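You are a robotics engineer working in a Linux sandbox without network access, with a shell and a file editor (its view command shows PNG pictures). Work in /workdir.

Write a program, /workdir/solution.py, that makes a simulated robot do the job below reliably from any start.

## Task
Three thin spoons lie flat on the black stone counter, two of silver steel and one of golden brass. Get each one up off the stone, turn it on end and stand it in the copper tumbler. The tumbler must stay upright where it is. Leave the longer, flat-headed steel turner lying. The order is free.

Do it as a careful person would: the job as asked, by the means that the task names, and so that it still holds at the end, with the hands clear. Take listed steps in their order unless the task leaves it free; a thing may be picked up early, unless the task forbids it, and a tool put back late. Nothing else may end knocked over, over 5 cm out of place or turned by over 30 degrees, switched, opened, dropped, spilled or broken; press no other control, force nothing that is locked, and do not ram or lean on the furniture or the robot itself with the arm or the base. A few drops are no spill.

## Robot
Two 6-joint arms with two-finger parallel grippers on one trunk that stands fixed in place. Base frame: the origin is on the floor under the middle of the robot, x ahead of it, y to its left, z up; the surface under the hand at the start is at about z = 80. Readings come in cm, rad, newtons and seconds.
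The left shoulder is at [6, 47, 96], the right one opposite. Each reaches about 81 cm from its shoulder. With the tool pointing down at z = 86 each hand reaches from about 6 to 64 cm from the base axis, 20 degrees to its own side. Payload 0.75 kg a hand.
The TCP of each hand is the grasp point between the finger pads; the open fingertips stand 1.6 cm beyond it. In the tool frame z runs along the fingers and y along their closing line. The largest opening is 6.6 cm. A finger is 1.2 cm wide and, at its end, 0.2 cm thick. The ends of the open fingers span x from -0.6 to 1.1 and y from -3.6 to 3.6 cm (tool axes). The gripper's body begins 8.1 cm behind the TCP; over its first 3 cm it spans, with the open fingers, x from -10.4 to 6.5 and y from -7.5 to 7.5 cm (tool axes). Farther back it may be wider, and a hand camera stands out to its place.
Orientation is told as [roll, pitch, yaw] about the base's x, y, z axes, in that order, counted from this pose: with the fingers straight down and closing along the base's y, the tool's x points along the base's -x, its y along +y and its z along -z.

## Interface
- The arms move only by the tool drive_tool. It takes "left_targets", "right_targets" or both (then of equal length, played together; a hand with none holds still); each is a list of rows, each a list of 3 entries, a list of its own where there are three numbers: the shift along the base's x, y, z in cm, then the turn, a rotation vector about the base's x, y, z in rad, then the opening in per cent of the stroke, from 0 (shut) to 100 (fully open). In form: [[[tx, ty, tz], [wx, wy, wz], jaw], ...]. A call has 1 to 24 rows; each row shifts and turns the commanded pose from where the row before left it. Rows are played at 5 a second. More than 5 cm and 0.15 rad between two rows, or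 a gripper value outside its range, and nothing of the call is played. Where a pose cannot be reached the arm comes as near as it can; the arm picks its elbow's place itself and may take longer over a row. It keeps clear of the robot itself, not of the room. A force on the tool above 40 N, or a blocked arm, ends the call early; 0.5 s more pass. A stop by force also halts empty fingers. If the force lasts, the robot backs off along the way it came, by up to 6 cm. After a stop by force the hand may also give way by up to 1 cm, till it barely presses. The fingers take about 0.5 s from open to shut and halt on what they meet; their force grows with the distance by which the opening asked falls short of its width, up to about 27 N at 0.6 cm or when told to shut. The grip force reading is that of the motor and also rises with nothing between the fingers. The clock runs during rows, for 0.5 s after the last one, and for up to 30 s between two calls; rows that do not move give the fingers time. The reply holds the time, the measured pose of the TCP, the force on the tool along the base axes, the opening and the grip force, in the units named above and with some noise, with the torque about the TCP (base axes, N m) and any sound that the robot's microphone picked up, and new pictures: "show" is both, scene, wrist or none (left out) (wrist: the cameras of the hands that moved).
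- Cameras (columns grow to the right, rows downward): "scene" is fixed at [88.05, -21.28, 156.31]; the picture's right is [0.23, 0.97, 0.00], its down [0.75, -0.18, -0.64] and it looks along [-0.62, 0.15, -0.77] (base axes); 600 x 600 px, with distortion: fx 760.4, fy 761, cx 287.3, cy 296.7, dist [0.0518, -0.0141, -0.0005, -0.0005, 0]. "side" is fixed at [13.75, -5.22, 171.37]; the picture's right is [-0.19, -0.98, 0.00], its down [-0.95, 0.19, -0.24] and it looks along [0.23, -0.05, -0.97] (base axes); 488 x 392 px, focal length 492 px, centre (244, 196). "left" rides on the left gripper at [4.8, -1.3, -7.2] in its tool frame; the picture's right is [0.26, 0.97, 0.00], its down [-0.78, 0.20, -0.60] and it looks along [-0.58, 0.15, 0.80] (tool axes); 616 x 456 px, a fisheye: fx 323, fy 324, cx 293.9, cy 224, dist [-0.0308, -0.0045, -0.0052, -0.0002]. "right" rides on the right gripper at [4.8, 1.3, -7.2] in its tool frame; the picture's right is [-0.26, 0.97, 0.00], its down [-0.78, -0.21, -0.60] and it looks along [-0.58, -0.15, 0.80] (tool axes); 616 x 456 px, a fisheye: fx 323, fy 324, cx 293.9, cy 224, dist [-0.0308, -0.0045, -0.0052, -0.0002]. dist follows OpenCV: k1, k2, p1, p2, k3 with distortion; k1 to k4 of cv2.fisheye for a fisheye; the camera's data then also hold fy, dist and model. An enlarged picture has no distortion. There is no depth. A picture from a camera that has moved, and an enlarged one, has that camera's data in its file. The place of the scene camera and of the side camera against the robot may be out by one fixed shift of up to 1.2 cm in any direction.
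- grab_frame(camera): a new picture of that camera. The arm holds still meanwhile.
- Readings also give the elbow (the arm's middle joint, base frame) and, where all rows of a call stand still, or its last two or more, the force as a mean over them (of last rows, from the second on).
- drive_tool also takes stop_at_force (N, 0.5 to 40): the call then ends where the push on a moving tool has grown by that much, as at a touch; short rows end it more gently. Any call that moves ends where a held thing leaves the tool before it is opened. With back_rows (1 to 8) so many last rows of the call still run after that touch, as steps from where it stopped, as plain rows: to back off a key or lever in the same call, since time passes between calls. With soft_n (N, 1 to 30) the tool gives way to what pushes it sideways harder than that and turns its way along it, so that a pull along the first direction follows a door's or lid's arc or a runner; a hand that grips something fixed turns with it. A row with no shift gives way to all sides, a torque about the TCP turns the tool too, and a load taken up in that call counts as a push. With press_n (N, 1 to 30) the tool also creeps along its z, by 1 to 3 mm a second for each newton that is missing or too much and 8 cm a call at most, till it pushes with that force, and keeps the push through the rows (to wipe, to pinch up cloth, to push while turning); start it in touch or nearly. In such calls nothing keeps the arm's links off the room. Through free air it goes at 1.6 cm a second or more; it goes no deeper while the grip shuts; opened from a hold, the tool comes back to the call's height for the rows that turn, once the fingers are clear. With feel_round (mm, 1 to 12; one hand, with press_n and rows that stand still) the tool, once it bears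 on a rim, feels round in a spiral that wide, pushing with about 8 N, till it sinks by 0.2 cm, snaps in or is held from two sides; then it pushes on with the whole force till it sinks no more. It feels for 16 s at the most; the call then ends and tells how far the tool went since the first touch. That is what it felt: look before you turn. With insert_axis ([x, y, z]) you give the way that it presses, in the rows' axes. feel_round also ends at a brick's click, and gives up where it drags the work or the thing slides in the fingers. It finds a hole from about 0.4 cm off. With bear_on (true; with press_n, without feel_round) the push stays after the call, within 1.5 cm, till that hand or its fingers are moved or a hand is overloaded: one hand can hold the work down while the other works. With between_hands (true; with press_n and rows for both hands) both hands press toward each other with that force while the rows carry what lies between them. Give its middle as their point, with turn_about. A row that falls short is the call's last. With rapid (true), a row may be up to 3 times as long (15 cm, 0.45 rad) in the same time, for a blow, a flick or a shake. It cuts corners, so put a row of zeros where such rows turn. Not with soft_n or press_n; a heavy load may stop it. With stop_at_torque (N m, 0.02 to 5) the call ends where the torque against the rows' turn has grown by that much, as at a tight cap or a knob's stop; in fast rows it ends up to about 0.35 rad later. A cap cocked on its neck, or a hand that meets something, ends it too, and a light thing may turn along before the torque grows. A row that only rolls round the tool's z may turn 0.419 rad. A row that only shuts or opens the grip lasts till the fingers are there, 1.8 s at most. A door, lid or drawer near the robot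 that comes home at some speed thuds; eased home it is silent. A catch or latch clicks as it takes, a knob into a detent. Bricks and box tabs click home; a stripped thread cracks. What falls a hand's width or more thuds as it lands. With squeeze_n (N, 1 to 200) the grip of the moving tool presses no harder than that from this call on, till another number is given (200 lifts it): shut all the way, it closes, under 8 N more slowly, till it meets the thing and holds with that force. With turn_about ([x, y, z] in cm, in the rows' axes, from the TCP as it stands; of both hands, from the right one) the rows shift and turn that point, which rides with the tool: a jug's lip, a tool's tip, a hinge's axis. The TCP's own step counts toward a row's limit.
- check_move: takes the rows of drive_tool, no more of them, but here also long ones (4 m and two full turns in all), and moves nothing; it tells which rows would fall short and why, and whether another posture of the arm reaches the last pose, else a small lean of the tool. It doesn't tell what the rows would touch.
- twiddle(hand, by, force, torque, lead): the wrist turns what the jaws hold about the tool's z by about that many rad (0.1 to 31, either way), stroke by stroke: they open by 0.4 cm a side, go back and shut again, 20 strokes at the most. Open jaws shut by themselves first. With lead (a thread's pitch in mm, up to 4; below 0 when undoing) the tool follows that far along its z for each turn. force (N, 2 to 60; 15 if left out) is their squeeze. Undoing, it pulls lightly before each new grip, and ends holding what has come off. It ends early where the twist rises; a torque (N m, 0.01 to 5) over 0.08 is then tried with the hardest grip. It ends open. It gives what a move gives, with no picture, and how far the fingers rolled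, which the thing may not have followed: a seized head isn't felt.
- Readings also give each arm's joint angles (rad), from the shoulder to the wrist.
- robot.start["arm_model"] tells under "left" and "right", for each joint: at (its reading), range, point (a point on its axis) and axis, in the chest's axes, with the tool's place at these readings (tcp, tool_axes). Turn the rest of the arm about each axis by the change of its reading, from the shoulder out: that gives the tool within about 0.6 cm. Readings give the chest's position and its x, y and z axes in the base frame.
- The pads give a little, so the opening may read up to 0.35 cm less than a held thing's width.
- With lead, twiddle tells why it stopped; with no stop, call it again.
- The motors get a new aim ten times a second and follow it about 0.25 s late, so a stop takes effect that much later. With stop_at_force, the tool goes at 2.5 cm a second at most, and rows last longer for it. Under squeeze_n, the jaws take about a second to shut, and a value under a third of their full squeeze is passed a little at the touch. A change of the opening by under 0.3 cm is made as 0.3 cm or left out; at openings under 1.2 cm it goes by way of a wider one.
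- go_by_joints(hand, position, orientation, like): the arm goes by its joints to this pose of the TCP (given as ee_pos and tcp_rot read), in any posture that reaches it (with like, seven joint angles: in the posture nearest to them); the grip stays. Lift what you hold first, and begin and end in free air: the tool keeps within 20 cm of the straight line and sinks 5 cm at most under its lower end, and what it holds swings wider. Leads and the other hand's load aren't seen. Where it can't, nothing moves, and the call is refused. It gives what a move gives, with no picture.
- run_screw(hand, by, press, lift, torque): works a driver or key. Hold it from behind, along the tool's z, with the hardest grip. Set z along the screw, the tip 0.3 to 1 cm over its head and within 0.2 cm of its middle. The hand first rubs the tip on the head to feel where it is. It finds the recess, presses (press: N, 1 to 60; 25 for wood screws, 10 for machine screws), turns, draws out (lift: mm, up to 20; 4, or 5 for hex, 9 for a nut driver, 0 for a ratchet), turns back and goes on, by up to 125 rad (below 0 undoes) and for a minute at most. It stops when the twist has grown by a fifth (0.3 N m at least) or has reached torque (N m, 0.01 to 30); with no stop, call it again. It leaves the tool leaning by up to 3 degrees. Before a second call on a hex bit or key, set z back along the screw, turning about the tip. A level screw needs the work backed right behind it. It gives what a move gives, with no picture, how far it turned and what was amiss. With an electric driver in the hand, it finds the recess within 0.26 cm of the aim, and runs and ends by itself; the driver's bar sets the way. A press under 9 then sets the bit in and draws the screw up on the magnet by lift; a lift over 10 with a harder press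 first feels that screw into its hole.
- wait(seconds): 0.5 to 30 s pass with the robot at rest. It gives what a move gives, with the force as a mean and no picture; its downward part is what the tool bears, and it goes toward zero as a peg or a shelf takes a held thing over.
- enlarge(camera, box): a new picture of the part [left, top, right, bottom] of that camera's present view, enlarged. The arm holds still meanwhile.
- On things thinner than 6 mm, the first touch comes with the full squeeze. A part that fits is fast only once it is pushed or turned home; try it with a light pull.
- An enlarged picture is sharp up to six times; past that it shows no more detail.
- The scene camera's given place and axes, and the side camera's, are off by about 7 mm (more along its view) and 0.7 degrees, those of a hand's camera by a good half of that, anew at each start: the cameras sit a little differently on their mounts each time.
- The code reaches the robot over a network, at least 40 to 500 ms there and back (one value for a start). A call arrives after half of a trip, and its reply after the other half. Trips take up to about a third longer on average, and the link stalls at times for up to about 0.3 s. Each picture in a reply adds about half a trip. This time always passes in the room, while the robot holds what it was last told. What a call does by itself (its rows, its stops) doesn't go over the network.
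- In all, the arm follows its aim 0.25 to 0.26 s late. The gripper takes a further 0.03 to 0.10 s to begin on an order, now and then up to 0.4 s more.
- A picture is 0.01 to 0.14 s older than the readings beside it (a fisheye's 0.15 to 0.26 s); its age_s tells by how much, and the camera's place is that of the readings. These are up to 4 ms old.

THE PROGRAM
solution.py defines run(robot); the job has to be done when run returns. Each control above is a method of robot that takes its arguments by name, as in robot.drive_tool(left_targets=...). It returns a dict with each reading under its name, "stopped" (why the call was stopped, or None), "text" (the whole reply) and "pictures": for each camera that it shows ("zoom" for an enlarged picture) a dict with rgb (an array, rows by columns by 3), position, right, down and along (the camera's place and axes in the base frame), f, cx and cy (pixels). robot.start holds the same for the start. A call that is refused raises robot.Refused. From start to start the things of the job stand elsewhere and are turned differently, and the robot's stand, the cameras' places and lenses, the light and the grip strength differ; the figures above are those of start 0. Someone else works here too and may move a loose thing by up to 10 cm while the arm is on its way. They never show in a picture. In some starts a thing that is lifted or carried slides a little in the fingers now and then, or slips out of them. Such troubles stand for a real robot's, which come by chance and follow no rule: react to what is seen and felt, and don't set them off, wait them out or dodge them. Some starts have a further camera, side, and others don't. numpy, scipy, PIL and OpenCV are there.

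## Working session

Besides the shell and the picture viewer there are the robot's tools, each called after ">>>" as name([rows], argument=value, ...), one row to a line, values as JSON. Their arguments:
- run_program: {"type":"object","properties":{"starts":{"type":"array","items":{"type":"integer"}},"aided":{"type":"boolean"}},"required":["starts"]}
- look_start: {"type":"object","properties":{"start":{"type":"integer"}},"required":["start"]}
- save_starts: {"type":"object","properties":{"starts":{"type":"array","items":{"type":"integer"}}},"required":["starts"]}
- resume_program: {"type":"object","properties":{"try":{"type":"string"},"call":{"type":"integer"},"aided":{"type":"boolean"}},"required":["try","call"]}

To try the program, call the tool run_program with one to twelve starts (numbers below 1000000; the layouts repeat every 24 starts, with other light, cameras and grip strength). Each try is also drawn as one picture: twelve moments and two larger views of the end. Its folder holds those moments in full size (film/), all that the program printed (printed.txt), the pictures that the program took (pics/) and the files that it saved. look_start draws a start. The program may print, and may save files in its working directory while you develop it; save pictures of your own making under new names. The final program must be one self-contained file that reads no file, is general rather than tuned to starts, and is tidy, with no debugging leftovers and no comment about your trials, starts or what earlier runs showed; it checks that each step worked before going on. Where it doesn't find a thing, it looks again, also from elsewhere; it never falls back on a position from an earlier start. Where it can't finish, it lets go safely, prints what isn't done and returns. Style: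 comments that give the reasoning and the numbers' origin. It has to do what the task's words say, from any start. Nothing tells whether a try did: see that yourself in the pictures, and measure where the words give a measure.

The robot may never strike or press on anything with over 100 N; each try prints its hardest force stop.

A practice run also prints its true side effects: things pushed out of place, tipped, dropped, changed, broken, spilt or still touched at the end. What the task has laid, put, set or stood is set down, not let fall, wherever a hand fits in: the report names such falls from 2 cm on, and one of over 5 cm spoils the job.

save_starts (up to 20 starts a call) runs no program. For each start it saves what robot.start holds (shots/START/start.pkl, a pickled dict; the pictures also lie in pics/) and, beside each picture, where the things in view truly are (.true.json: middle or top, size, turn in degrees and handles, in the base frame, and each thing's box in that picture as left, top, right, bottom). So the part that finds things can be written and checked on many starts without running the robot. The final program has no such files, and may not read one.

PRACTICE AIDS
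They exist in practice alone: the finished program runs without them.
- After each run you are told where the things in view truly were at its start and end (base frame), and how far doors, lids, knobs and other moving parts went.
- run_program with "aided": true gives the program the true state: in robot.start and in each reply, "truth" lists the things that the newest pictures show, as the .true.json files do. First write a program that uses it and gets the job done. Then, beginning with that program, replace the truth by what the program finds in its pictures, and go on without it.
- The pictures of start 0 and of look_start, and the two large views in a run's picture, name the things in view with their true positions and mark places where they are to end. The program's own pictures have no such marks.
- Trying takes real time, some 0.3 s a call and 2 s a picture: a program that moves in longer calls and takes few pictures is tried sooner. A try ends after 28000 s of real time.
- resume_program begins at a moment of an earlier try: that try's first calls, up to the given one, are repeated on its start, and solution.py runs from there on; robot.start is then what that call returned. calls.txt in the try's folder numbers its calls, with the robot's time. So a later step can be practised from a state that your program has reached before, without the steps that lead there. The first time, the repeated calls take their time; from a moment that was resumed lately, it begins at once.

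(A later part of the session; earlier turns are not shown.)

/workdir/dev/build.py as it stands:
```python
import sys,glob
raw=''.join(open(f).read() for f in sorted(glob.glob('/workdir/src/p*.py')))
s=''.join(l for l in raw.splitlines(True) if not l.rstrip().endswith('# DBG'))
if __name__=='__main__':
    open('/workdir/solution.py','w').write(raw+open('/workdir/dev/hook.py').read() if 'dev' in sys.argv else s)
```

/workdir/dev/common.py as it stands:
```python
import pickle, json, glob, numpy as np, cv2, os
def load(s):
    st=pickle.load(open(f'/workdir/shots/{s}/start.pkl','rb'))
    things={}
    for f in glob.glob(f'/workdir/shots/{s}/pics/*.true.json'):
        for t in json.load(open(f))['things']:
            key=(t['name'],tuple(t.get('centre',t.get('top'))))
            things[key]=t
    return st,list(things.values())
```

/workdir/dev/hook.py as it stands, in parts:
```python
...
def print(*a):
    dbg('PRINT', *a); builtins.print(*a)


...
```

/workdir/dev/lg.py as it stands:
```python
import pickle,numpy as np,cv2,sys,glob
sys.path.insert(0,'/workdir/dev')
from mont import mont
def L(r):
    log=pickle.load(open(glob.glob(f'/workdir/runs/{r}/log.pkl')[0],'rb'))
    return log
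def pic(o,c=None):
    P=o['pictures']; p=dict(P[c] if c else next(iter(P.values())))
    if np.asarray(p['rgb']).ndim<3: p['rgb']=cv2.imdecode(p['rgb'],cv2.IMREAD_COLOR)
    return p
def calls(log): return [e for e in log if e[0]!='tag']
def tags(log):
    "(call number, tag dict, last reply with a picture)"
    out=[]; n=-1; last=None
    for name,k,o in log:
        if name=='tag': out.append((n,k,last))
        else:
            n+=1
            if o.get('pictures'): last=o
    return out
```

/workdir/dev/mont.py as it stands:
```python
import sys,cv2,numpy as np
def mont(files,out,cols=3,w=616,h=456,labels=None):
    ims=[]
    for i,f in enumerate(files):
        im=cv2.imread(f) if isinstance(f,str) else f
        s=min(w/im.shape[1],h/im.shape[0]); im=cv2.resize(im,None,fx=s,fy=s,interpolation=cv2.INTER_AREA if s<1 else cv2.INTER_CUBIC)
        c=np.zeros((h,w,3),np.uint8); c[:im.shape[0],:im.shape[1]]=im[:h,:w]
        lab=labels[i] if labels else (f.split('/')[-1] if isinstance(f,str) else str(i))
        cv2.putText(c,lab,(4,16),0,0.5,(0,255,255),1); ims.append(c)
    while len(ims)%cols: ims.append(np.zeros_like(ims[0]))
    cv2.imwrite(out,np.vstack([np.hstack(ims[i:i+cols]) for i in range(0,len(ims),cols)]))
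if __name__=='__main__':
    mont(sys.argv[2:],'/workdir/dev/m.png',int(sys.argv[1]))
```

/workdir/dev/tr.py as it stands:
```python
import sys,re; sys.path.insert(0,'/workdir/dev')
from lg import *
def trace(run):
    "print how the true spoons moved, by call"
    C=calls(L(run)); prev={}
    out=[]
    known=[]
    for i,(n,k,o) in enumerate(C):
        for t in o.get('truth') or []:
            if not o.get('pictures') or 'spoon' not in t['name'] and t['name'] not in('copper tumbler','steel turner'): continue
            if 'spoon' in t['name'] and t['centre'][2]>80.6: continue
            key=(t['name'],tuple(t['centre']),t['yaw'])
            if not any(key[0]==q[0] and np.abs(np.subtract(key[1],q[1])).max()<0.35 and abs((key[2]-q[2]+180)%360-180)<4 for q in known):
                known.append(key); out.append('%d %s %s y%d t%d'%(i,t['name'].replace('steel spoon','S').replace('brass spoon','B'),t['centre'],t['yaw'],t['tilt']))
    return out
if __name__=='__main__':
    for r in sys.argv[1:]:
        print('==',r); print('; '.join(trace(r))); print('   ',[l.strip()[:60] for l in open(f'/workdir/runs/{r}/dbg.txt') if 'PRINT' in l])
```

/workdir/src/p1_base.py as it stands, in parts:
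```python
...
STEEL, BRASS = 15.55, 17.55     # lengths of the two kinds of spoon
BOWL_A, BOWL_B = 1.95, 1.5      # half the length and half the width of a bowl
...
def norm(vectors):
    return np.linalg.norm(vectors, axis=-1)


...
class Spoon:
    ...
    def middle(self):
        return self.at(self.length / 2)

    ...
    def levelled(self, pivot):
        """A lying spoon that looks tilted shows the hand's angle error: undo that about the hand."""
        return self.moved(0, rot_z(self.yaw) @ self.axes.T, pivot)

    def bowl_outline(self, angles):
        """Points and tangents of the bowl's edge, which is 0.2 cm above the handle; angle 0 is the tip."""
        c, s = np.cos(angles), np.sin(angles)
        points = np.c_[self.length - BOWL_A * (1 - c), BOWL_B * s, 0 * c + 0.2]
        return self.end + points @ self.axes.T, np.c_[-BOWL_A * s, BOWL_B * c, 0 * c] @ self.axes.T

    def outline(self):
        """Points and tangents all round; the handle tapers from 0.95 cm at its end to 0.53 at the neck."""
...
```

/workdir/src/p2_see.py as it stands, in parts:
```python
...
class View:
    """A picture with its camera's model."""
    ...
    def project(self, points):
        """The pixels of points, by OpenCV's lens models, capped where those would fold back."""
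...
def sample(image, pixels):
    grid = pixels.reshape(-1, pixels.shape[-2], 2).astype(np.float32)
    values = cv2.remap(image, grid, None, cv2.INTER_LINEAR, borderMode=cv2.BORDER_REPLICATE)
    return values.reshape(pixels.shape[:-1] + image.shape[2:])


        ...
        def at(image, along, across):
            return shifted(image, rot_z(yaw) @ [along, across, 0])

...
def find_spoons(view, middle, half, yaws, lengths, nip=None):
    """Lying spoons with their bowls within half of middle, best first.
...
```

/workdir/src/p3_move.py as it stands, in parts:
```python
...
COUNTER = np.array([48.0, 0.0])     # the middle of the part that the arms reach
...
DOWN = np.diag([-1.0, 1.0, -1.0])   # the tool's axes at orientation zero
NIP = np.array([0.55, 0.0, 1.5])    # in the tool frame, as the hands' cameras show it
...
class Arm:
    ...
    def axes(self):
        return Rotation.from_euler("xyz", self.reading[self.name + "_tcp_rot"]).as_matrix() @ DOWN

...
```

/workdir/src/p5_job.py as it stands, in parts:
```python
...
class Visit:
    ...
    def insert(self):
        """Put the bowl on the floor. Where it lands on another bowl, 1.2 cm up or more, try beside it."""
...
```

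View /workdir/dev/m.png

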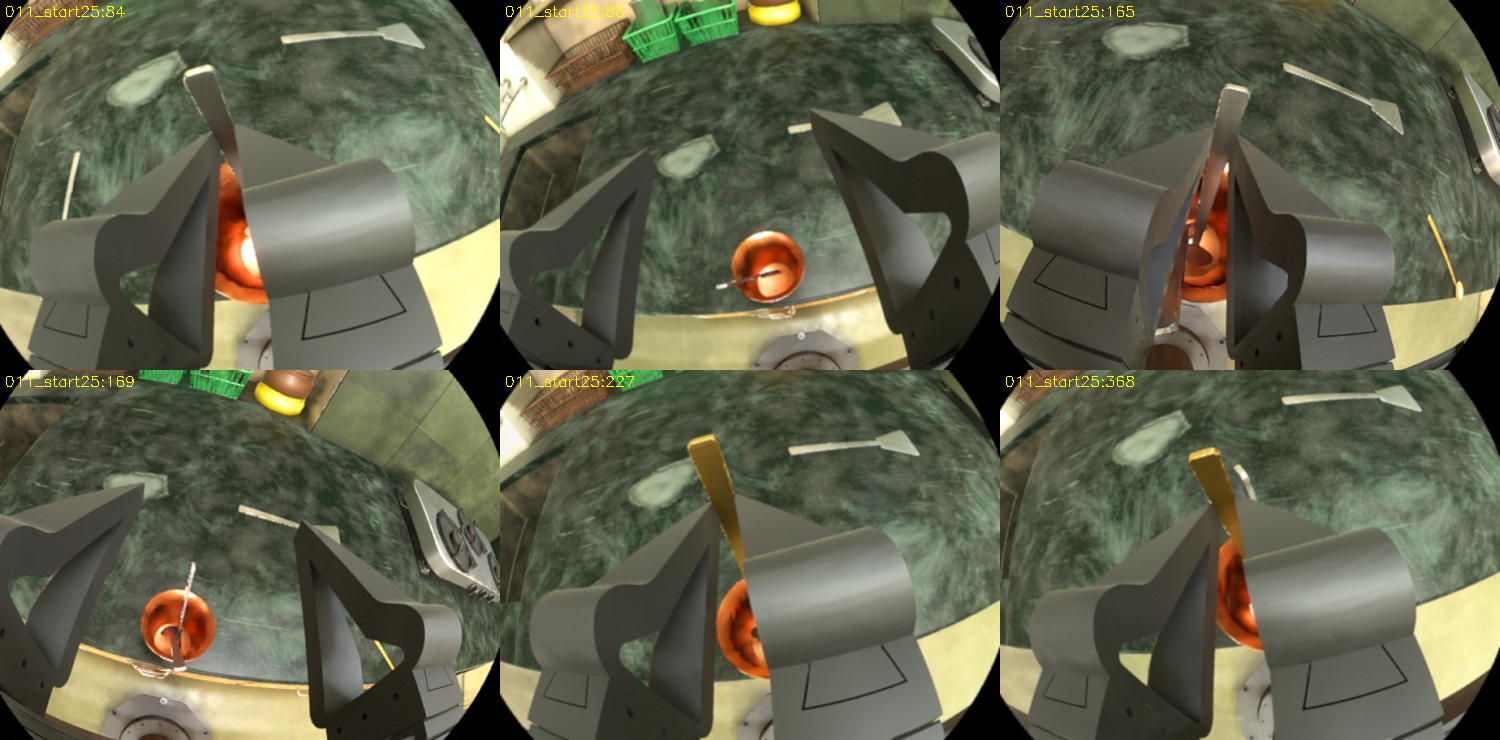

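```bash
cd /workdir && grep -E "PLAN|PRINT| rim|over|centred|bottom| in |slide|sag|after" runs/011_start47/dbg.txt | cut -c1-170; python3 dev/tr.py 011_start47 | cut -c1-700; grep -hE " in " runs/011_start{24,34,38}/dbg.txt
```

```text
14| PLAN right 2.6 0 20 30 
24| rim [35.3  8.9 88.6] high [32.5 10.5 88.4] low [33.7  9.8 88.3] plumb [-3.5 -5.9  0.3] 
47|  over 0.42 [ 0.1 -0.  -0. ] tip [-0.1  0.2  2.1] w 0.72 
47|  slide -2.1 
47|  sag None 
50|  centred [ 0.8 -0.   2. ]  T([1.3 1.3] y-114 t80 f89.7)
54|   in [ 0.9  0.1 -7.4] 0.53 
55|   in [ 1.2  0.1 -7.5] 1.7 
57|  bottom [ 1.   0.1 -7.3]  T([0.9 1.8] y-115 t79 f80.2)
60|  centred [-0.1  0.  -2.1]  T([0.4 1.1] y-117 t80 f85.5)
62|   in [-0.2  0.2 -2.9] 0.83 
63|   in [-0.  -0.  -3.9] 1.06 
64|   in [ 0.1  0.  -4.9] 1.24 
65|   in [-0.  -0.1 -6.1] 1.22 
66|   in [-0.1 -0.1 -7.3] 1.27 
67|   in [ 0.3  0.1 -7.4] 2.37 
69|  bottom [-0.1 -0.1 -7.3]  T([0.1 1.1] y-115 t78 f80.2)
71|  centred [-0.   0.4 -3.4]  T([0.3 1.5] y-120 t77 f84.2)
73|   in [ 0.4  0.8 -3.9] 0.83 
74|   in [ 0.3  0.7 -4.3] 1.61 
76|  bottom [-0.1  0.5 -4.5]  T([0.  1.5] y-117 t78 f83.1)
78|  centred [ 0.3 -0.6 -2.2]  T([1.  0.7] y-118 t78 f85.4)
80|   in [ 0.4 -0.7 -3.2] 0.88 
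81|   in [ 0.3 -0.7 -4.2] 1.13 
82|   in [ 0.2 -0.6 -5.5] 1.02 
83|   in [ 0.4 -0.4 -6.1] 1.58 
85|  bottom [ 0.  -0.6 -6.3]  T([0.7 0.8] y-118 t78 f81.3)
89|  after  T([1.1 1.8] y-116 t68 f80.2)
101| PLAN left 2.6 0 20 30 
110| rim [34.8  9.9 90.4] high [35.  12.4 90.3] low [34.9 11.4 90.2] plumb [-6.9  0.4  0.2] 
130|  over 0.33 [-0.1 -0.1 -0. ] tip [0.1 0.  1.9] w 0.76 
130|  sag -0.5 
132|  centred [-0.5  0.3  1.8]  T([0.6 1.3] y-133 t78 f91.8) T([1.1 1.8] y-116 t68 f80.2)
137|   in [-0.2 -0.1 -7.1] 0.68 
138|   in [ 0.2 -0.3 -7.2] 1.75 
140|  bottom [-0.2  0.5 -7.4]  T([0.4 1.6] y-143 t75 f82.7) T([-0.1  1.9] y-93 t74 f80.0)
142|  centred [-1.   0.2 -2.9]  T([0.  0.6] y-145 t75 f87.3) T([0.  1.9] y-94 t74 f80.0)
144|   in [-1.2 -0.3 -4.2] 0.87 
145|   in [-1.3 -0.3 -4.7] 1.59 
147|  bottom [-1.2  0.2 -4.4]  T([-0.2  0.8] y-141 t75 f85.8) T([0.  1.9] y-94 t74 f80.0)
149|  centred [-0.8  0.7 -2.4]  T([-0.1  1.2] y-141 t75 f87.8) T([0.  1.9] y-94 t74 f80.0)
151|   in [-0.6  0.3 -3.7] 0.77 
152|   in [-0.6  0.6 -4.7] 0.93 
153|   in [-0.7  0.6 -5.9] 0.91 
154|   in [-0.7  0.6 -7.1] 0.96 
155|   in [-0.7  0.6 -8.3] 0.89 
156|   in [-0.7  0.6 -9.3] 1.01 
158|  bottom [-0.7  0.8 -9.3]  T([0.1 1.4] y-140 t75 f80.9) T([0.3 1.9] y-94 t76 f79.9)
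162|  after  T([-0.1  1.4] y-132 t76 f80.2) T([0.3 1.9] y-95 t76 f80.0)
173| PLAN left 2.6 0 20 30 
182| rim [34.4 10.2 90.4] high [34.6 12.8 90.1] low [34.5 11.9 90.2] plumb [-6.7  0.6  0. ] 
201|  over 0.33 [-0.5  0.1 -0. ] tip [-0.2  0.2  1.8] w 0.76 
201|  sag 0.0 
203|  centred [-1.   0.2  1.8]  T([-0.1  1.4] y-132 t76 f80.2) T([0.3 1.9] y-95 t76 f80.0) T([0.2 1.1] y-138 t75 f91.8)
211|  bottom [-1.2 -0.  -9.2]  T([0.4 1.5] y-138 t74 f80.3) T([0.8 1.9] y-102 t76 f80.0) T([0.  1.2] y-135 t75 f80.8)
215|  after  T([0.6 1.5] y-140 t73 f80.3) T([1.1 1.8] y-107 t74 f80.0) T([0.1 1.4] y-131 t72 f80.2)
== 011_start47
0 S [46.4, 29.2, 80.2] y47 t0; 0 B [37.0, -10.4, 80.2] y92 t0; 0 S [64.6, 19.8, 80.2] y2 t0; 0 copper tumbler [34.1, 10.4, 84.9] y-97 t0; 0 steel turner [70.0, -0.3, 80.1] y-90 t0; 122 S [47.2, 28.6, 80.3] y48 t0; 158 copper tumbler [33.7, 10.7, 84.9] y-95 t0
    []
151|   in [ 1.3  0.1 -7.5] 1.56 
158|   in [-0.   0.2 -3.7] 1.16 
159|   in [-0.1  0.1 -4.1] 1.99 
168|   in [ 0.8  0.7 -7.5] 1.57 
176|   in [ 0.3 -0.5 -4.3] 1.02 
177|   in [ 0.2 -0.6 -5.3] 1.26 
178|   in [ 0.3 -0.4 -6.3] 1.4 
179|   in [ 0.3 -0.4 -7.3] 1.61 
```

```bash
cd /workdir && cat > dev/t_col.py <<'E'
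import sys,os; sys.path.insert(0,'/workdir/dev')
from lg import *
from common import load
from build import s as SRC
exec(SRC)
np.set_printoptions(precision=2,suppress=True,linewidth=200)
def feats(v,sp):
    P=sp.at(np.linspace(1,sp.length-4.5,14))[:,None]+np.outer([-.25,0,.25],sp.axes[:,1])
    c=sample(v.rgb,v.project(P)).reshape(-1,3); q=np.log((c[:,0]+10)/(c[:,2]+10)); q2=np.log((c[:,1]+10)/(c[:,2]+10))
    return [np.median(q),np.percentile(q,75),np.median(q2)]
rows=[]
def do(v,T,nip,name):
    for sp,m,sd in find_spoons(v,COUNTER,56,np.radians(np.arange(0,360,4)),(STEEL,BRASS),nip):
        if m<.56: continue
        f=sp if nip is None else sp.levelled(nip)
        d=min([(norm((np.array(t['centre'])-f.middle)[:2]),t['name']) for t in T if 'spoon' in t['name'] and t['centre'][2]<81],default=(99,''))
        if d[0]<6: rows.append((name,'brass' in d[1],sp.length==BRASS,feats(v,sp)))
        else: print('false',name,round(m,2),round(sd,2),f.middle,round(d[0]))
if sys.argv[1]=='f':
    for n in range(40):
        st,T=load(n)
        for c in ('scene','side'):
            if c in st['pictures']: do(View(st['pictures'][c]),T,None,f'{n}{c}')
else:
    for r in sorted(glob.glob('runs/011*')):
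        r=os.path.basename(r); log=L(r); C=calls(log)
        for n,k,o in [t for t in tags(log) if t[1]['name']=='search'][:4]+[t for t in tags(log) if t[1]['name']=='search'][-8:-4]:
            h=C[n][1]['camera']; p=C[n-1][2]; R=Rotation.from_euler('xyz',p[h+'_tcp_rot']).as_matrix()@DOWN
            do(View(pic(o)),o['truth'],np.array(p[h+'_ee_pos'])+R@NIP,f'{r[9:]}:{n}')
for b in (False,True):
    F=np.array([r[3] for r in rows if r[1]==b]); print('brass' if b else 'steel',len(F),'wrong length',[r[0] for r in rows if r[1]==b and r[2]!=b]); print(np.sort(F,0)[[0,1,2,len(F)//2,-3,-2,-1]].T)
E
(python3 dev/t_col.py f > /tmp/a.txt 2>&1 & python3 dev/t_col.py w > /tmp/b.txt 2>&1; wait); cat /tmp/a.txt /tmp/b.txt
```

```text
steel 149 wrong length ['2scene']
[[-0.03 -0.03 -0.03  0.1   0.22  0.23  0.27]
 [-0.03 -0.03 -0.02  0.12  0.24  0.26  0.31]
 [-0.01 -0.01  0.    0.12  0.2   0.2   0.22]]
brass 72 wrong length ['11scene', '12side', '19side', '23side', '31scene', '33side']
[[0.   0.01 0.02 0.22 0.84 0.91 0.95]
 [0.02 0.02 0.02 0.37 0.93 0.98 1.09]
 [0.01 0.02 0.02 0.23 0.68 0.73 0.76]]
false 24:6 0.7 0.91 [98.27  7.02 80.3 ] 43
false 24:6 0.69 0.81 [101.    45.86  80.29] 60
false 24:6 0.68 0.94 [99.32 24.59 80.29] 47
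false 24:8 0.7 0.97 [99.97 24.98 80.29] 48
false 24:10 0.66 0.97 [98.96  7.31 80.32] 44
false 24:12 0.68 1.0 [97.97  7.98 80.3 ] 43
false 24:139 0.77 0.94 [99.75 24.7  80.29] 83
false 24:139 0.68 0.91 [100.94  46.45  80.31] 100
false 24:139 0.68 0.88 [98.47  6.74 80.29] 71
false 24:139 0.6 0.94 [95.7   8.11 80.3 ] 70
false 24:141 0.73 1.0 [99.98 24.98 80.28] 84
false 24:141 0.7 0.97 [101.63  46.09  80.3 ] 100
false 24:143 0.66 0.91 [99.54 26.54 80.29] 84
false 24:143 0.62 0.91 [99.13  7.32 80.3 ] 72
false 24:145 0.7 0.91 [98.41  7.52 80.27] 72
false 24:145 0.61 0.84 [98.52 26.29 80.29] 83
false 25:6 0.71 0.97 [101.89  42.05  80.31] 63
false 25:10 0.7 0.97 [101.65   6.36  80.28] 50
false 25:12 0.62 0.91 [100.16   4.99  80.29] 48
false 34:9 0.58 0.94 [51.63 -7.66 80.36] 7
false 34:11 0.6 0.94 [97.08  9.11 80.32] 43
false 34:13 0.66 0.91 [95.63  9.03 80.29] 41
false 34:13 0.57 1.0 [63.08 33.29 80.31] 7
false 34:191 0.61 0.81 [ 98.15 -10.21  80.29] 57
false 34:195 0.78 0.91 [95.53  8.73 80.31] 44
false 38:6 0.61 0.84 [102.2   41.02  80.3 ] 51
false 38:10 0.66 1.0 [102.45   2.5   80.29] 43
false 38:10 0.62 0.97 [102.41  21.42  80.28] 44
false 38:10 0.57 1.0 [99.39  1.5  80.29] 41
false 38:12 0.82 1.0 [101.27  20.58  80.3 ] 42
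false 38:12 0.73 1.0 [99.22  1.79 80.29] 40
false 38:12 0.68 0.94 [101.68   1.17  80.3 ] 43
false 38:178 0.68 0.84 [102.17  41.59  80.29] 92
false 38:182 0.68 1.0 [103.18  -0.88  80.28] 70
false 38:182 0.66 0.97 [102.63   2.44  80.3 ] 70
false 38:184 0.73 1.0 [100.98  20.66  80.3 ] 78
false 38:184 0.68 1.0 [101.48   1.22  80.3 ] 69
false 38:184 0.64 1.0 [98.9   1.94 80.28] 67
false 43:7 0.69 0.72 [99.7  26.87 80.3 ] 42
false 43:7 0.58 0.97 [97.03 45.75 80.3 ] 42
false 43:11 0.68 1.0 [95.18 11.29 80.26] 41
false 43:11 0.68 0.91 [102.64  10.54  80.3 ] 49
false 43:13 0.79 0.97 [102.54   8.88  80.31] 49
false 43:13 0.71 0.78 [96.03 10.69 80.3 ] 42
false 43:772 0.65 0.75 [99.54 24.8  80.3 ] 46
false 43:776 0.66 0.91 [102.67  10.24  80.29] 53
false 43:776 0.61 0.84 [101.28  30.08  80.31] 47
false 43:778 0.65 0.75 [96.12  9.23 80.31] 48
false 43:778 0.57 0.69 [98.59 28.41 80.31] 45
false 47:11 0.64 0.94 [76.91 21.86 80.34] 12
false 47:13 0.64 1.0 [71.87 19.9  80.25] 7
false 47:98 0.68 0.91 [75.84 21.73 80.35] 11
steel 68 wrong length ['34:7', '34:11', '34:13', '34:13', '34:189', '34:193', '34:195', '34:195', '38:8', '43:13', '47:7', '47:13', '47:94', '47:100']
[[0.   0.01 0.01 0.2  0.28 0.28 0.29]
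 [0.01 0.02 0.02 0.22 0.31 0.31 0.31]
 [0.01 0.01 0.01 0.18 0.24 0.24 0.25]]
brass 5 wrong length ['47:13']
[[0.04 0.06 0.08 0.08 0.08 0.1  1.14]
 [0.06 0.08 0.1  0.1  0.1  0.13 1.22]
 [0.04 0.05 0.06 0.06 0.06 0.09 0.9 ]]
```

```bash
cd /workdir && cat > dev/t_col2.py <<'E'
import sys,os; sys.path.insert(0,'/workdir/dev')
from lg import *
from common import load
from build import s as SRC
exec(SRC)
rows=[]
def do(v,T,nip,name,mid=COUNTER,half=56):
    for sp,m,sd in find_spoons(v,mid,half,np.radians(np.arange(0,360,4)),(STEEL,BRASS),nip):
        f=sp if nip is None else sp.levelled(nip)
        if m<.56 or f.middle[0]>80: continue
        d=min([(norm((np.array(t['centre'])-f.middle)[:2]),t['name']) for t in T if 'spoon' in t['name'] and t['centre'][2]<81],default=(99,''))
        if d[0]>6: continue
        H=sp.at(np.linspace(1,sp.length-4.5,14))[:,None]+np.outer([-.2,0,.2],sp.axes[:,1])
        c=sp.at(sp.length-BOWL_A); o=sp.bowl_outline(np.linspace(0,6.28,14,endpoint=False))[0]
        B=c+(o-c)[:,None]*np.array([.3,.55,.8])[:,None]
        px=v.project(sp.outline()[0]); a,b=np.maximum(px.min(0)-6,0).astype(int),px.max(0).astype(int)+6
        rows.append(dict(name=name,brass='brass' in d[1],long=sp.length==BRASS,H=sample(v.rgb,v.project(H)).reshape(-1,3),B=sample(v.rgb,v.project(B)).reshape(-1,3),im=v.rgb[a[1]:b[1],a[0]:b[0]].astype(np.uint8)))
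def nipof(C,n):
    h=C[n][1]['camera']; p=C[n-1][2]; R=Rotation.from_euler('xyz',p[h+'_tcp_rot']).as_matrix()@DOWN
    return np.array(p[h+'_ee_pos'])+R@NIP
if sys.argv[1]=='f':
    for n in range(40):
        st,T=load(n)
        for c in ('scene','side'):
            if c in st['pictures']: do(View(st['pictures'][c]),T,None,f'f{n}{c}')
    for r in sorted(glob.glob('runs/008*')+glob.glob('runs/010*')):
        r=os.path.basename(r); C=calls(L(r))
        for i in [i for i,(n,k,o) in enumerate(C) if n=='grab_frame' and k['camera'] in('scene','side')][:2]:
            do(View(pic(C[i][2])),C[i][2]['truth'],None,f'p{r[9:]}:{i}')
else:
    for r in sorted(glob.glob('runs/008*')+glob.glob('runs/01[01]*')):
        r=os.path.basename(r); log=L(r); C=calls(log); TT=tags(log)
        for n,k,o in [t for t in TT if t[1]['name']=='sight'][:6]:
            nip=nipof(C,n); do(View(pic(o)),o['truth'],nip,f'w{r[9:]}:{n}',nip[:2],24)
        for n,k,o in [t for t in TT if t[1]['name']=='search'][-8:-4]:
            do(View(pic(o)),o['truth'],nipof(C,n),f's{r[9:]}:{n}')
pickle.dump(rows,open(f'/tmp/col_{sys.argv[1]}.pkl','wb'))
E
(python3 dev/t_col2.py f > /tmp/a.txt 2>&1 & python3 dev/t_col2.py w > /tmp/b.txt 2>&1; wait); cat /tmp/a.txt /tmp/b.txt; cat > dev/t_col3.py <<'E'
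import pickle,numpy as np
np.set_printoptions(precision=2,suppress=True,linewidth=200)
R=pickle.load(open('/tmp/col_f.pkl','rb'))+pickle.load(open('/tmp/col_w.pkl','rb'))
def q(c): return np.log((c[:,1]+10)/(c[:,2]+10))
def q1(c): return np.log((c[:,0]+10)/(c[:,2]+10))
F={'bowlGB50':lambda r:np.median(q(r['B'])),'bowlGB75':lambda r:np.percentile(q(r['B']),75),'allGB75':lambda r:np.percentile(q(np.vstack([r['B'],r['H']])),75),'allRB75':lambda r:np.percentile(q1(np.vstack([r['B'],r['H']])),75),'allRB90':lambda r:np.percentile(q1(np.vstack([r['B'],r['H']])),90)}
for kind in 'fpws':
    S=[r for r in R if r['name'][0]==kind]
    print(kind,len(S),'wrong len',[r['name']+'BS'[not r['brass']] for r in S if r['brass']!=r['long']])
    for n,f in F.items():
        print('   ',n,'steel top',np.sort([f(r) for r in S if not r['brass']])[-4:],'brass low',np.sort([f(r) for r in S if r['brass']])[:8])
E
python3 dev/t_col3.py
```

```text
f 221 wrong len ['f2sceneS', 'f11sceneB', 'f12sideB', 'f19sideB', 'f23sideB', 'f31sceneB', 'f33sideB']
    bowlGB50 steel top [0.21 0.21 0.21 0.22] brass low [0.03 0.15 0.2  0.2  0.24 0.26 0.31 0.31]
    bowlGB75 steel top [0.23 0.25 0.25 0.26] brass low [0.33 0.37 0.46 0.46 0.5  0.52 0.54 0.54]
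    allGB75 steel top [0.22 0.22 0.22 0.26] brass low [0.14 0.24 0.27 0.3  0.31 0.32 0.33 0.36]
    allRB75 steel top [0.25 0.25 0.26 0.31] brass low [0.14 0.24 0.27 0.32 0.33 0.33 0.34 0.35]
    allRB90 steel top [0.3  0.32 0.32 0.33] brass low [0.44 0.53 0.55 0.6  0.61 0.63 0.63 0.65]
p 144 wrong len ['p11:6B', 'p11:6S']
    bowlGB50 steel top [0.19 0.19 0.2  0.22] brass low [0.08 0.11 0.24 0.24 0.31 0.32 0.33 0.34]
    bowlGB75 steel top [0.22 0.22 0.22 0.26] brass low [0.34 0.44 0.46 0.46 0.5  0.51 0.52 0.56]
    allGB75 steel top [0.2  0.2  0.22 0.22] brass low [0.13 0.24 0.31 0.32 0.33 0.34 0.36 0.39]
    allRB75 steel top [0.24 0.24 0.26 0.26] brass low [0.13 0.25 0.32 0.34 0.35 0.35 0.39 0.39]
    allRB90 steel top [0.29 0.3  0.32 0.33] brass low [0.51 0.53 0.53 0.57 0.62 0.64 0.67 0.67]
w 159 wrong len ['w12:14S', 'w14:121B', 'w3:106B', 'w8:8B', 'w8:42B', 'w10:10B', 'w10:30B', 'w15:72B', 'w19:103B', 'w21:8B', 'w34:17B', 'w34:56B']
    bowlGB50 steel top [0.25 0.25 0.25 0.28] brass low [0.19 0.19 0.24 0.26 0.31 0.36 0.44 0.46]
    bowlGB75 steel top [0.28 0.29 0.29 0.32] brass low [0.44 0.5  0.52 0.54 0.67 0.69 0.7  0.71]
    allGB75 steel top [0.27 0.27 0.28 0.31] brass low [0.52 0.52 0.53 0.54 0.58 0.61 0.63 0.63]
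    allRB75 steel top [0.34 0.38 0.38 0.4 ] brass low [0.55 0.59 0.6  0.63 0.67 0.67 0.69 0.71]
    allRB90 steel top [0.39 0.4  0.42 0.43] brass low [0.68 0.74 0.77 0.8  0.87 0.87 0.88 0.9 ]
s 26 wrong len ['s34:189S', 's34:193S', 's34:195S', 's34:195S', 's47:94S', 's47:100S']
    bowlGB50 steel top [0.21 0.22 0.22 0.22] brass low [0.08 0.13 0.23]
    bowlGB75 steel top [0.25 0.25 0.25 0.26] brass low [0.27 0.38 0.42]
    allGB75 steel top [0.25 0.25 0.25 0.26] brass low [0.13 0.2  0.23]
    allRB75 steel top [0.29 0.29 0.29 0.29] brass low [0.13 0.2  0.25]
    allRB90 steel top [0.3  0.31 0.32 0.33] brass low [0.31 0.49 0.5 ]
```

```bash
cd /workdir && ls && ls src dev && wc -l src/*.py && cat src/p1_base.py src/p2_see.py
```

```text
dev
pics
runs
shots
solution.py
src
start0
dev:
a1.py
a2.py
build.py
cam.py
common.py
exp1.py
exp2.py
explib.py
hook.py
kin.py
lg.py
lint.py
m.png
mont.py
plantest.py
pm.py
scene0.png
scene1.png
show.py
side.png
src_v1
t_col.py
t_col2.py
t_col3.py
t_len.py
t_plan.py
t_rim.py
t_sag.py
t_slide.py
t_spoon.py
t_tip.py
t_top.py
t_track.py
t_track2.py
t_turner.py
t_wrist.py
tr.py

src:
p1_base.py
p2_see.py
p3_move.py
p4_plan.py
p5_job.py
  134 src/p1_base.py
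  250 src/p2_see.py
  310 src/p3_move.py
  151 src/p4_plan.py
  405 src/p5_job.py
 1250 total
"""Stand the three spoons in the copper tumbler.

For each spoon:
1. With both arms parked, the fixed cameras tell roughly where the spoons and the tumbler are.
2. An arm and a grip are chosen that reach both. A spoon that no arm can take from behind its
   handle is first shifted to a bare place where one can.
3. The empty hand measures the tumbler with its own camera, in the posture it will come back to.
4. The fingertips go down to the stone on both sides of the handle's end and pinch it.
5. The hand turns the spoon bowl down, lowers it to the tumbler's floor and lets go.

The arms are soft and their readings are some millimetres and degrees off. So all that must be
exact is measured by the hand's own camera from close by, where those errors cancel. A step that
fails raises Trouble; the job then puts down what it holds, looks again and plans anew.

Lengths are in cm, angles in rad and forces in N; places are in the base frame.
"""
from collections import namedtuple
from itertools import product

import cv2
import numpy as np
from scipy.spatial.transform import Rotation

# Sizes of the things, as their outlines measure in the pictures.
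STEEL, BRASS = 15.55, 17.55     # lengths of the two kinds of spoon
BOWL_A, BOWL_B = 1.95, 1.5      # half the length and half the width of a bowl
HANDLE_THICK = 0.3
RIM_R = 3.7                     # outer radius of the tumbler's rim
STONE_Z = 80.0                  # the counter's top, as the task gives it
RIM_Z = STONE_Z + 9.8
DEPTH = 9.4                     # from the rim down to the tumbler's floor
STOVE_Z = STONE_Z + 8.0         # the stove's steel top; its grates stand 5 cm higher

UP = np.array([0.0, 0.0, 1.0])


class Trouble(Exception):
    """A step did not work."""


def rot(vector):
    return Rotation.from_rotvec(vector).as_matrix()


def rot_vector(matrix):
    return Rotation.from_matrix(matrix).as_rotvec()


def rot_z(angle):
    c, s = np.cos(angle), np.sin(angle)
    return np.array([[c, -s, 0], [s, c, 0], [0, 0, 1.0]])


def rot_y(angle):
    c, s = np.cos(angle), np.sin(angle)
    return np.array([[c, 0, s], [0, 1.0, 0], [-s, 0, c]])


def level(yaw):
    """The level unit vector with this heading."""
    return np.array([np.cos(yaw), np.sin(yaw), 0.0])


def wrap(angle):
    return (angle + np.pi) % (2 * np.pi) - np.pi


def norm(vectors):
    return np.linalg.norm(vectors, axis=-1)


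def gap_between(one, other):
    """The least level distance between two sets of points."""
    return norm(np.atleast_2d(one)[:, None, :2] - np.atleast_2d(other)[None, :, :2]).min()


class Spoon:
    """A spoon's pose: the top of its handle's end, and axes with x to the bowl and z out of its hollow."""

    END, SIDES, BOWL = slice(0, 6), slice(6, 38), slice(38, 60)     # the parts of outline()

    def __init__(self, end, axes, length):
        self.end, self.axes, self.length = end, axes, length

    @classmethod
    def lying(cls, point, along, yaw, length):
        """A spoon flat on the stone that has this point so far along it."""
        return cls(np.append(point[:2], STONE_Z + HANDLE_THICK) - along * level(yaw), rot_z(yaw), length)

    def at(self, along):
        return self.end + np.multiply.outer(along, self.axes[:, 0])

    @property
    def middle(self):
        return self.at(self.length / 2)

    @property
    def tip(self):
        return self.at(self.length)

    @property
    def spine(self):
        return self.at(np.linspace(0, self.length, 16))

    @property
    def yaw(self):
        return np.arctan2(self.axes[1, 0], self.axes[0, 0])

    def moved(self, shift=0, turn=np.eye(3), pivot=np.zeros(3)):
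        return Spoon(pivot + turn @ (self.end - pivot) + shift, turn @ self.axes, self.length)

    def nudged(self, change, pivot=np.zeros(3)):
        """Shifted by change[:3] and turned by change[3:], both in its own axes."""
        return self.moved(self.axes @ change[:3], rot(self.axes @ change[3:]), pivot)

    def levelled(self, pivot):
        """A lying spoon that looks tilted shows the hand's angle error: undo that about the hand."""
        return self.moved(0, rot_z(self.yaw) @ self.axes.T, pivot)

    def bowl_outline(self, angles):
        """Points and tangents of the bowl's edge, which is 0.2 cm above the handle; angle 0 is the tip."""
        c, s = np.cos(angles), np.sin(angles)
        points = np.c_[self.length - BOWL_A * (1 - c), BOWL_B * s, 0 * c + 0.2]
        return self.end + points @ self.axes.T, np.c_[-BOWL_A * s, BOWL_B * c, 0 * c] @ self.axes.T

    def outline(self):
        """Points and tangents all round; the handle tapers from 0.95 cm at its end to 0.53 at the neck."""
        t = np.linspace(0.03, 0.97, 16)
        side = np.c_[t * (self.length - 2 * BOWL_A), 0.475 - 0.21 * t, 0 * t]
        end = np.c_[np.zeros(6), np.linspace(-0.3, 0.3, 6), np.zeros(6)]
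        points = self.end + np.vstack([end, side, side * [1, -1, 1]]) @ self.axes.T
        tangents = np.repeat([[0, -1, 0], [-1, 0, 0], [1, 0, 0]], [6, 16, 16], axis=0) @ self.axes.T
        bowl_points, bowl_tangents = self.bowl_outline(np.linspace(-2.75, 2.75, 22))
        return np.vstack([points, bowl_points]), np.vstack([tangents, bowl_tangents])


# ---------------------------------------------------------------------------------------------
# Seeing. There is no depth, so known outlines are laid over the picture at known heights.
# ---------------------------------------------------------------------------------------------

CELL = 0.2      # the grid of the views from above: four or five cells across a handle


class View:
    """A picture with its camera's model."""

    def __init__(self, picture):
        self.rgb = np.asarray(picture["rgb"], np.float32)
        self.red = np.ascontiguousarray(self.rgb[..., 0])   # steel and brass on green-black stone
        self.ruddy = self.red - self.rgb[..., 1]            # copper on anything else
        self.eye = np.array(picture["position"], float)
        u, _, vt = np.linalg.svd(np.array([picture[k] for k in ("right", "down", "along")], float))
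        self.axes = u @ vt                                  # the given axes, made exactly square
        self.focal = np.array([picture["f"], picture.get("fy") or picture["f"]])
        self.centre = np.array([picture["cx"], picture["cy"]])
        self.dist = picture.get("dist")
        self.fisheye = picture.get("model") == "fisheye"

    def project(self, points):
        """The pixels of points, by OpenCV's lens models, capped where those would fold back."""
        x, y, z = np.moveaxis((points - self.eye) @ self.axes.T, -1, 0)
        if self.fisheye:
            radius = np.hypot(x, y) + 1e-9
            angle = np.arctan2(radius, z)
            gain = angle * np.polyval([*self.dist[::-1], 1], np.minimum(angle, 1.3) ** 2) / radius
            x, y = x * gain, y * gain
        else:
            x, y = x / np.maximum(z, 1e-3), y / np.maximum(z, 1e-3)
            if self.dist is not None:
                k1, k2, p1, p2, k3 = self.dist
                r2 = np.minimum(x * x + y * y, 1.0)
                gain = np.polyval([k3, k2, k1, 1], r2)
                x, y = (x * gain + 2 * p1 * x * y + p2 * (r2 + 2 * x * x),
                        y * gain + 2 * p2 * x * y + p1 * (r2 + 2 * y * y))
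        return np.stack([x, y], -1) * self.focal + self.centre

    def shows(self, points):
        pixels = self.project(points)
        return np.all((pixels > 3) & (pixels < np.array(self.red.shape[::-1]) - 4), axis=-1)

    def brightness(self, points):
        """The logarithm of the red at these points, so that differences hold in any light."""
        return np.log(sample(self.red, self.project(points)) + 10)


def sample(image, pixels):
    grid = pixels.reshape(-1, pixels.shape[-2], 2).astype(np.float32)
    values = cv2.remap(image, grid, None, cv2.INTER_LINEAR, borderMode=cv2.BORDER_REPLICATE)
    return values.reshape(pixels.shape[:-1] + image.shape[2:])


def plane_grid(middle, half, z):
    steps = np.arange(-half, half, CELL)
    x, y = np.meshgrid(middle[0] + steps, middle[1] + steps)
    return np.stack([x, y, np.full_like(x, z)], -1)


def shifted(image, offset):
    """A view from above whose cells hold what lies at this offset from them."""
    return np.roll(image, (-round(offset[1] / CELL), -round(offset[0] / CELL)), (0, 1))


def peaks(score, least, most):
    """The best cells that are the highest within 2 cm."""
    tops = np.nonzero((score == cv2.dilate(score, np.ones((21, 21)))) & (score > least))
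    return sorted(zip(*tops), key=lambda cell: -score[cell])[:most]


def edge_frames(view, points, tangents):
    """Pixels of outline points, the outward normals there and the pixels per cm."""
    pixels = view.project(points)
    along = view.project(points + 0.01 * tangents) - pixels
    normals = np.stack([-along[..., 1], along[..., 0]], -1) / (norm(along)[..., None] + 1e-9)
    return pixels, normals, view.focal[0] / norm(points - view.eye)


def fit_edges(view, image, contrast, shape, sigma, reaches):
    """Draw the outline shape(change) onto edges that are brighter inside by about this contrast.

    sigma is the doubt in each part of the change. Each round seeks the edges within one of the
    reaches (cm) and solves weighted least squares, in which hidden or stray points lose their say.
    Returns the change, and for each point whether it lies on an edge, within 1 mm or a pixel.
    """
    sigma = np.asarray(sigma, float)
    guess = np.zeros(len(sigma))
    for reach in reaches:
        points, tangents = shape(guess * sigma)
        pixels, normals, scale = edge_frames(view, points, tangents)
        window = np.maximum(reach * scale, 2.0)[:, None]
        offsets = window * np.linspace(-1, 1, 31)
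        probes = pixels[:, None] + offsets[..., None] * normals[:, None]
        gap = normals[:, None] * np.maximum(window[..., None] / 12, 1.0)
        strength = (sample(image, probes - gap) - sample(image, probes + gap)) / contrast
        best = np.argmax(strength * (1 - 0.4 * (offsets / window) ** 2), axis=1)    # near edges first
        rows = np.arange(len(best))
        miss, found = offsets[rows, best], strength[rows, best] * view.shows(points)
        slopes = np.stack([np.sum((view.project(shape((guess + step) * sigma)[0]) - pixels) * normals, -1)
                           for step in 1e-3 * np.eye(len(sigma))], 1) / 1e-3
        step = np.zeros(len(sigma))
        for spread in (1.0, 0.5, 0.3):
            stray = (miss - slopes @ step) / (spread * window[:, 0])
            weighted = slopes.T * (np.clip(found, 0, 1) / (1 + stray ** 2) / 2) ** 2    # edges good to 2 px
            step = np.linalg.solve(weighted @ slopes + np.eye(len(sigma)), weighted @ miss - guess)
        guess += step
    seen = (found > 0.5) & (np.abs(miss - slopes @ step) < np.maximum(0.1 * scale, 1.0))
    return guess * sigma, seen


def fit_spoon(view, spoon, pivot, sigma, reaches=(0.9, 0.6, 0.4, 0.25, 0.15, 0.15)):
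    """The spoon fitted to the picture; 24 grey levels is more than most veins of the stone have."""
    change, seen = fit_edges(view, view.red, 24, lambda c: spoon.nudged(c, pivot).outline(), sigma, reaches)
    return spoon.nudged(change, pivot), seen


def bowl_guesses(view, middle, half, yaws, tilt, pivot):
    """Places and headings of bright ovals with a thin bright line behind them, seen from above."""
    plane = plane_grid(middle, half, STONE_Z + HANDLE_THICK)
    top = cv2.GaussianBlur(view.brightness(pivot + (plane - pivot) @ tilt.T), (0, 0), 1.0)
    ring = [(BOWL_A * np.cos(a), BOWL_B * np.sin(a)) for a in np.linspace(-2.4, 2.4, 7)]

    def contrast(step):
        return np.maximum(step, -0.2) / (0.4 + np.abs(step))    # saturates, so that a glint counts little

    best, best_yaw = np.full_like(top, -1), np.zeros_like(top)
    for yaw in yaws:
        def at(image, along, across):
            return shifted(image, rot_z(yaw) @ [along, across, 0])

        ridge = contrast(top - np.maximum(at(top, 0, 1), at(top, 0, -1)))
        handle = sum(at(ridge, -d, 0) for d in range(3, 13)) / 10
        bowl = sum(contrast(at(top, 0.65 * u, 0.65 * v) - at(top, 1.3 * u, 1.3 * v)) for u, v in ring) / 7
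        score = np.minimum(handle, bowl) + 0.25 * (handle + bowl)
        best_yaw[score > best] = yaw
        best = np.maximum(best, score)
    return [(plane[cell], float(best_yaw[cell])) for cell in peaks(best, 0.25, 12)]


Sighting = namedtuple("Sighting", "spoon match sides")


def find_spoons(view, middle, half, yaws, lengths, nip=None):
    """Lying spoons with their bowls within half of middle, best first.

    sides is the share of the handle's edges that was found, match that times the bowl's share. The
    turner's head is no small oval, so its match stays at 0.5 or less. For a hand's camera give the
    nip: the stone may then look tilted about it by the wrist's error of up to 6 degrees.
    """
    if nip is None:
        tilts, sigma = [np.eye(3)], [1, 1, 1, 0.01, 0.01, 0.1]
    else:
        tilts, sigma = [rot(a * view.axes[0]) for a in (-0.08, -0.03, 0.03, 0.08)], [1, 1, 0.6, 0.04, 0.06, 0.1]
    about = view.eye if nip is None else nip
    found = []
    for tilt in tilts:
        for (bowl, yaw), length in product(bowl_guesses(view, middle, half, yaws, tilt, about), lengths):
            guess = Spoon.lying(bowl, length - BOWL_A, yaw, length).moved(0, tilt, about)
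            spoon, seen = fit_spoon(view, guess, guess.middle if nip is None else nip, sigma)
            end, sides, bowl_share = (seen[part].mean() for part in (Spoon.END, Spoon.SIDES, Spoon.BOWL))
            found.append(Sighting(spoon, sides * bowl_share * (0.8 + 0.2 * end), sides))    # the end tells the length
    distinct = []
    for sighting in sorted(found, key=lambda s: -s.match):
        if all(norm(sighting.spoon.middle - other.spoon.middle) > 3 for other in distinct):
            distinct.append(sighting)
    return distinct


def find_slide(view, spoon):
    """How far a held spoon has slid towards its bowl, or None if its handle's end is not to be seen.

    The handle's face is of one colour, so the first change on the way out from the fingers is its
    end, whatever lies behind it. The blur makes that change begin 1 mm early.
    """
    places = np.arange(1.3, -3, -0.05)
    points = spoon.at(places)[:, None] + np.outer(np.linspace(-0.2, 0.2, 5), spoon.axes[:, 1])
    colour = np.log(np.median(sample(view.rgb, view.project(points)), axis=1) + 20)
    changes = np.nonzero(np.abs(colour[3:] - colour[:-3]).max(axis=1) > 0.25)[0]
    return places[changes[0] + 3] - 0.1 if len(changes) else None


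def find_sag(view, spoon, nip):
    """How far a spoon held over the tumbler has swung about the nip, or None if its bowl is hidden.

    Against the dark red inside, the bowl is paler; unlike the grey fingers it mirrors the copper,
    and unlike the copper its green is over 0.6 of its red. A finger often hides most of the bowl,
    so a fifth of its lower edge has to do.
    """
    sags, shares = np.radians(np.arange(-4, 14, 0.5)), []
    for sag in sags:
        outline = spoon.nudged([0, 0, 0, 0, sag, 0], nip).bowl_outline(np.linspace(-1.7, 1.7, 40))
        pixels, normals, _ = edge_frames(view, *outline)
        red, green, _ = sample(view.rgb, pixels - 2 * normals).T
        beyond = sample(view.rgb, pixels + 2 * normals)[:, 1]
        paler = np.clip(5 * (green - beyond) / (green + beyond + 10), 0, 1)
        shares.append(np.mean(paler * (red > green + 8) * (green > 0.6 * red)))
    best = np.argmax(shares - 0.3 * np.abs(sags))
    return sags[best] if shares[best] > 0.2 else None


def fit_rim(view, centre, sigma, reaches):
    """The centre of the tumbler's rim fitted to the picture, and the share of the rim that was found."""
    a = np.linspace(0, 2 * np.pi, 60, endpoint=False)
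    circle, tangents = RIM_R * np.c_[np.cos(a), np.sin(a), 0 * a], np.c_[-np.sin(a), np.cos(a), 0 * a]
    change, seen = fit_edges(view, view.ruddy, 20, lambda c: (centre + c + circle, tangents), sigma, reaches)
    return centre + change, seen.mean()


def find_rim(view, middle, half, height_doubt):
    """The centre of the rim within half of middle, or None.

    Seen from above at its height, it is a copper ring with no copper round it. Brass and wood are
    less red and not round: they make under 0.4 of the full score and of the edge.
    """
    plane = plane_grid(middle, half + 5, RIM_Z)
    copper = np.clip(sample(view.ruddy / (view.red + view.rgb[..., 1] + 20), view.project(plane)) / 0.3, 0, 1)
    copper = cv2.GaussianBlur(copper, (0, 0), 1.0)
    score = np.zeros_like(copper)
    for out in map(level, np.linspace(0, 2 * np.pi, 24, endpoint=False)):
        inside = np.minimum(shifted(copper, (RIM_R - 1.4) * out) + 0.33, shifted(copper, (RIM_R - 0.5) * out))
        score += np.maximum(inside - shifted(copper, (RIM_R + 0.5) * out), 0) / 24
    score[norm(plane[..., :2] - middle[:2]) > half] = 0
    for cell in peaks(score, 0.4, 3):
        centre, share = fit_rim(view, plane[cell], [1, 1, height_doubt], (0.6, 0.4, 0.25, 0.15, 0.15))
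        if share > 0.45:
            return centre
    return None


def find_stove_side(view):
    """The y of the stove's left side, or None.

    Going right along the counter, it is the first long straight step from stone to bright steel.
    The stone is sampled 3 and 5 cm before it, past the stove's dark flank, and the line may slant
    by the camera's error.
    """
    xs, ys = np.arange(57.0, 77.0), np.arange(-20, -72, -0.5)
    steps = []
    for slant in np.linspace(-0.15, 0.15, 7):
        x, y = np.meshgrid(xs, ys)
        line = np.stack([x, y + slant * (x - xs[0]), np.full_like(x, STOVE_Z)], -1)
        steel, *stone = (view.brightness(line + [0, offset, 0]) for offset in (-1, 3, 5))
        steps.append(np.percentile(steel - np.maximum(*stone), 30, axis=1))
    steps = np.max(steps, axis=0)
    edges = np.nonzero(steps > max(0.25, 0.6 * steps.max()))[0]
    return ys[edges[0]] if len(edges) else None
```

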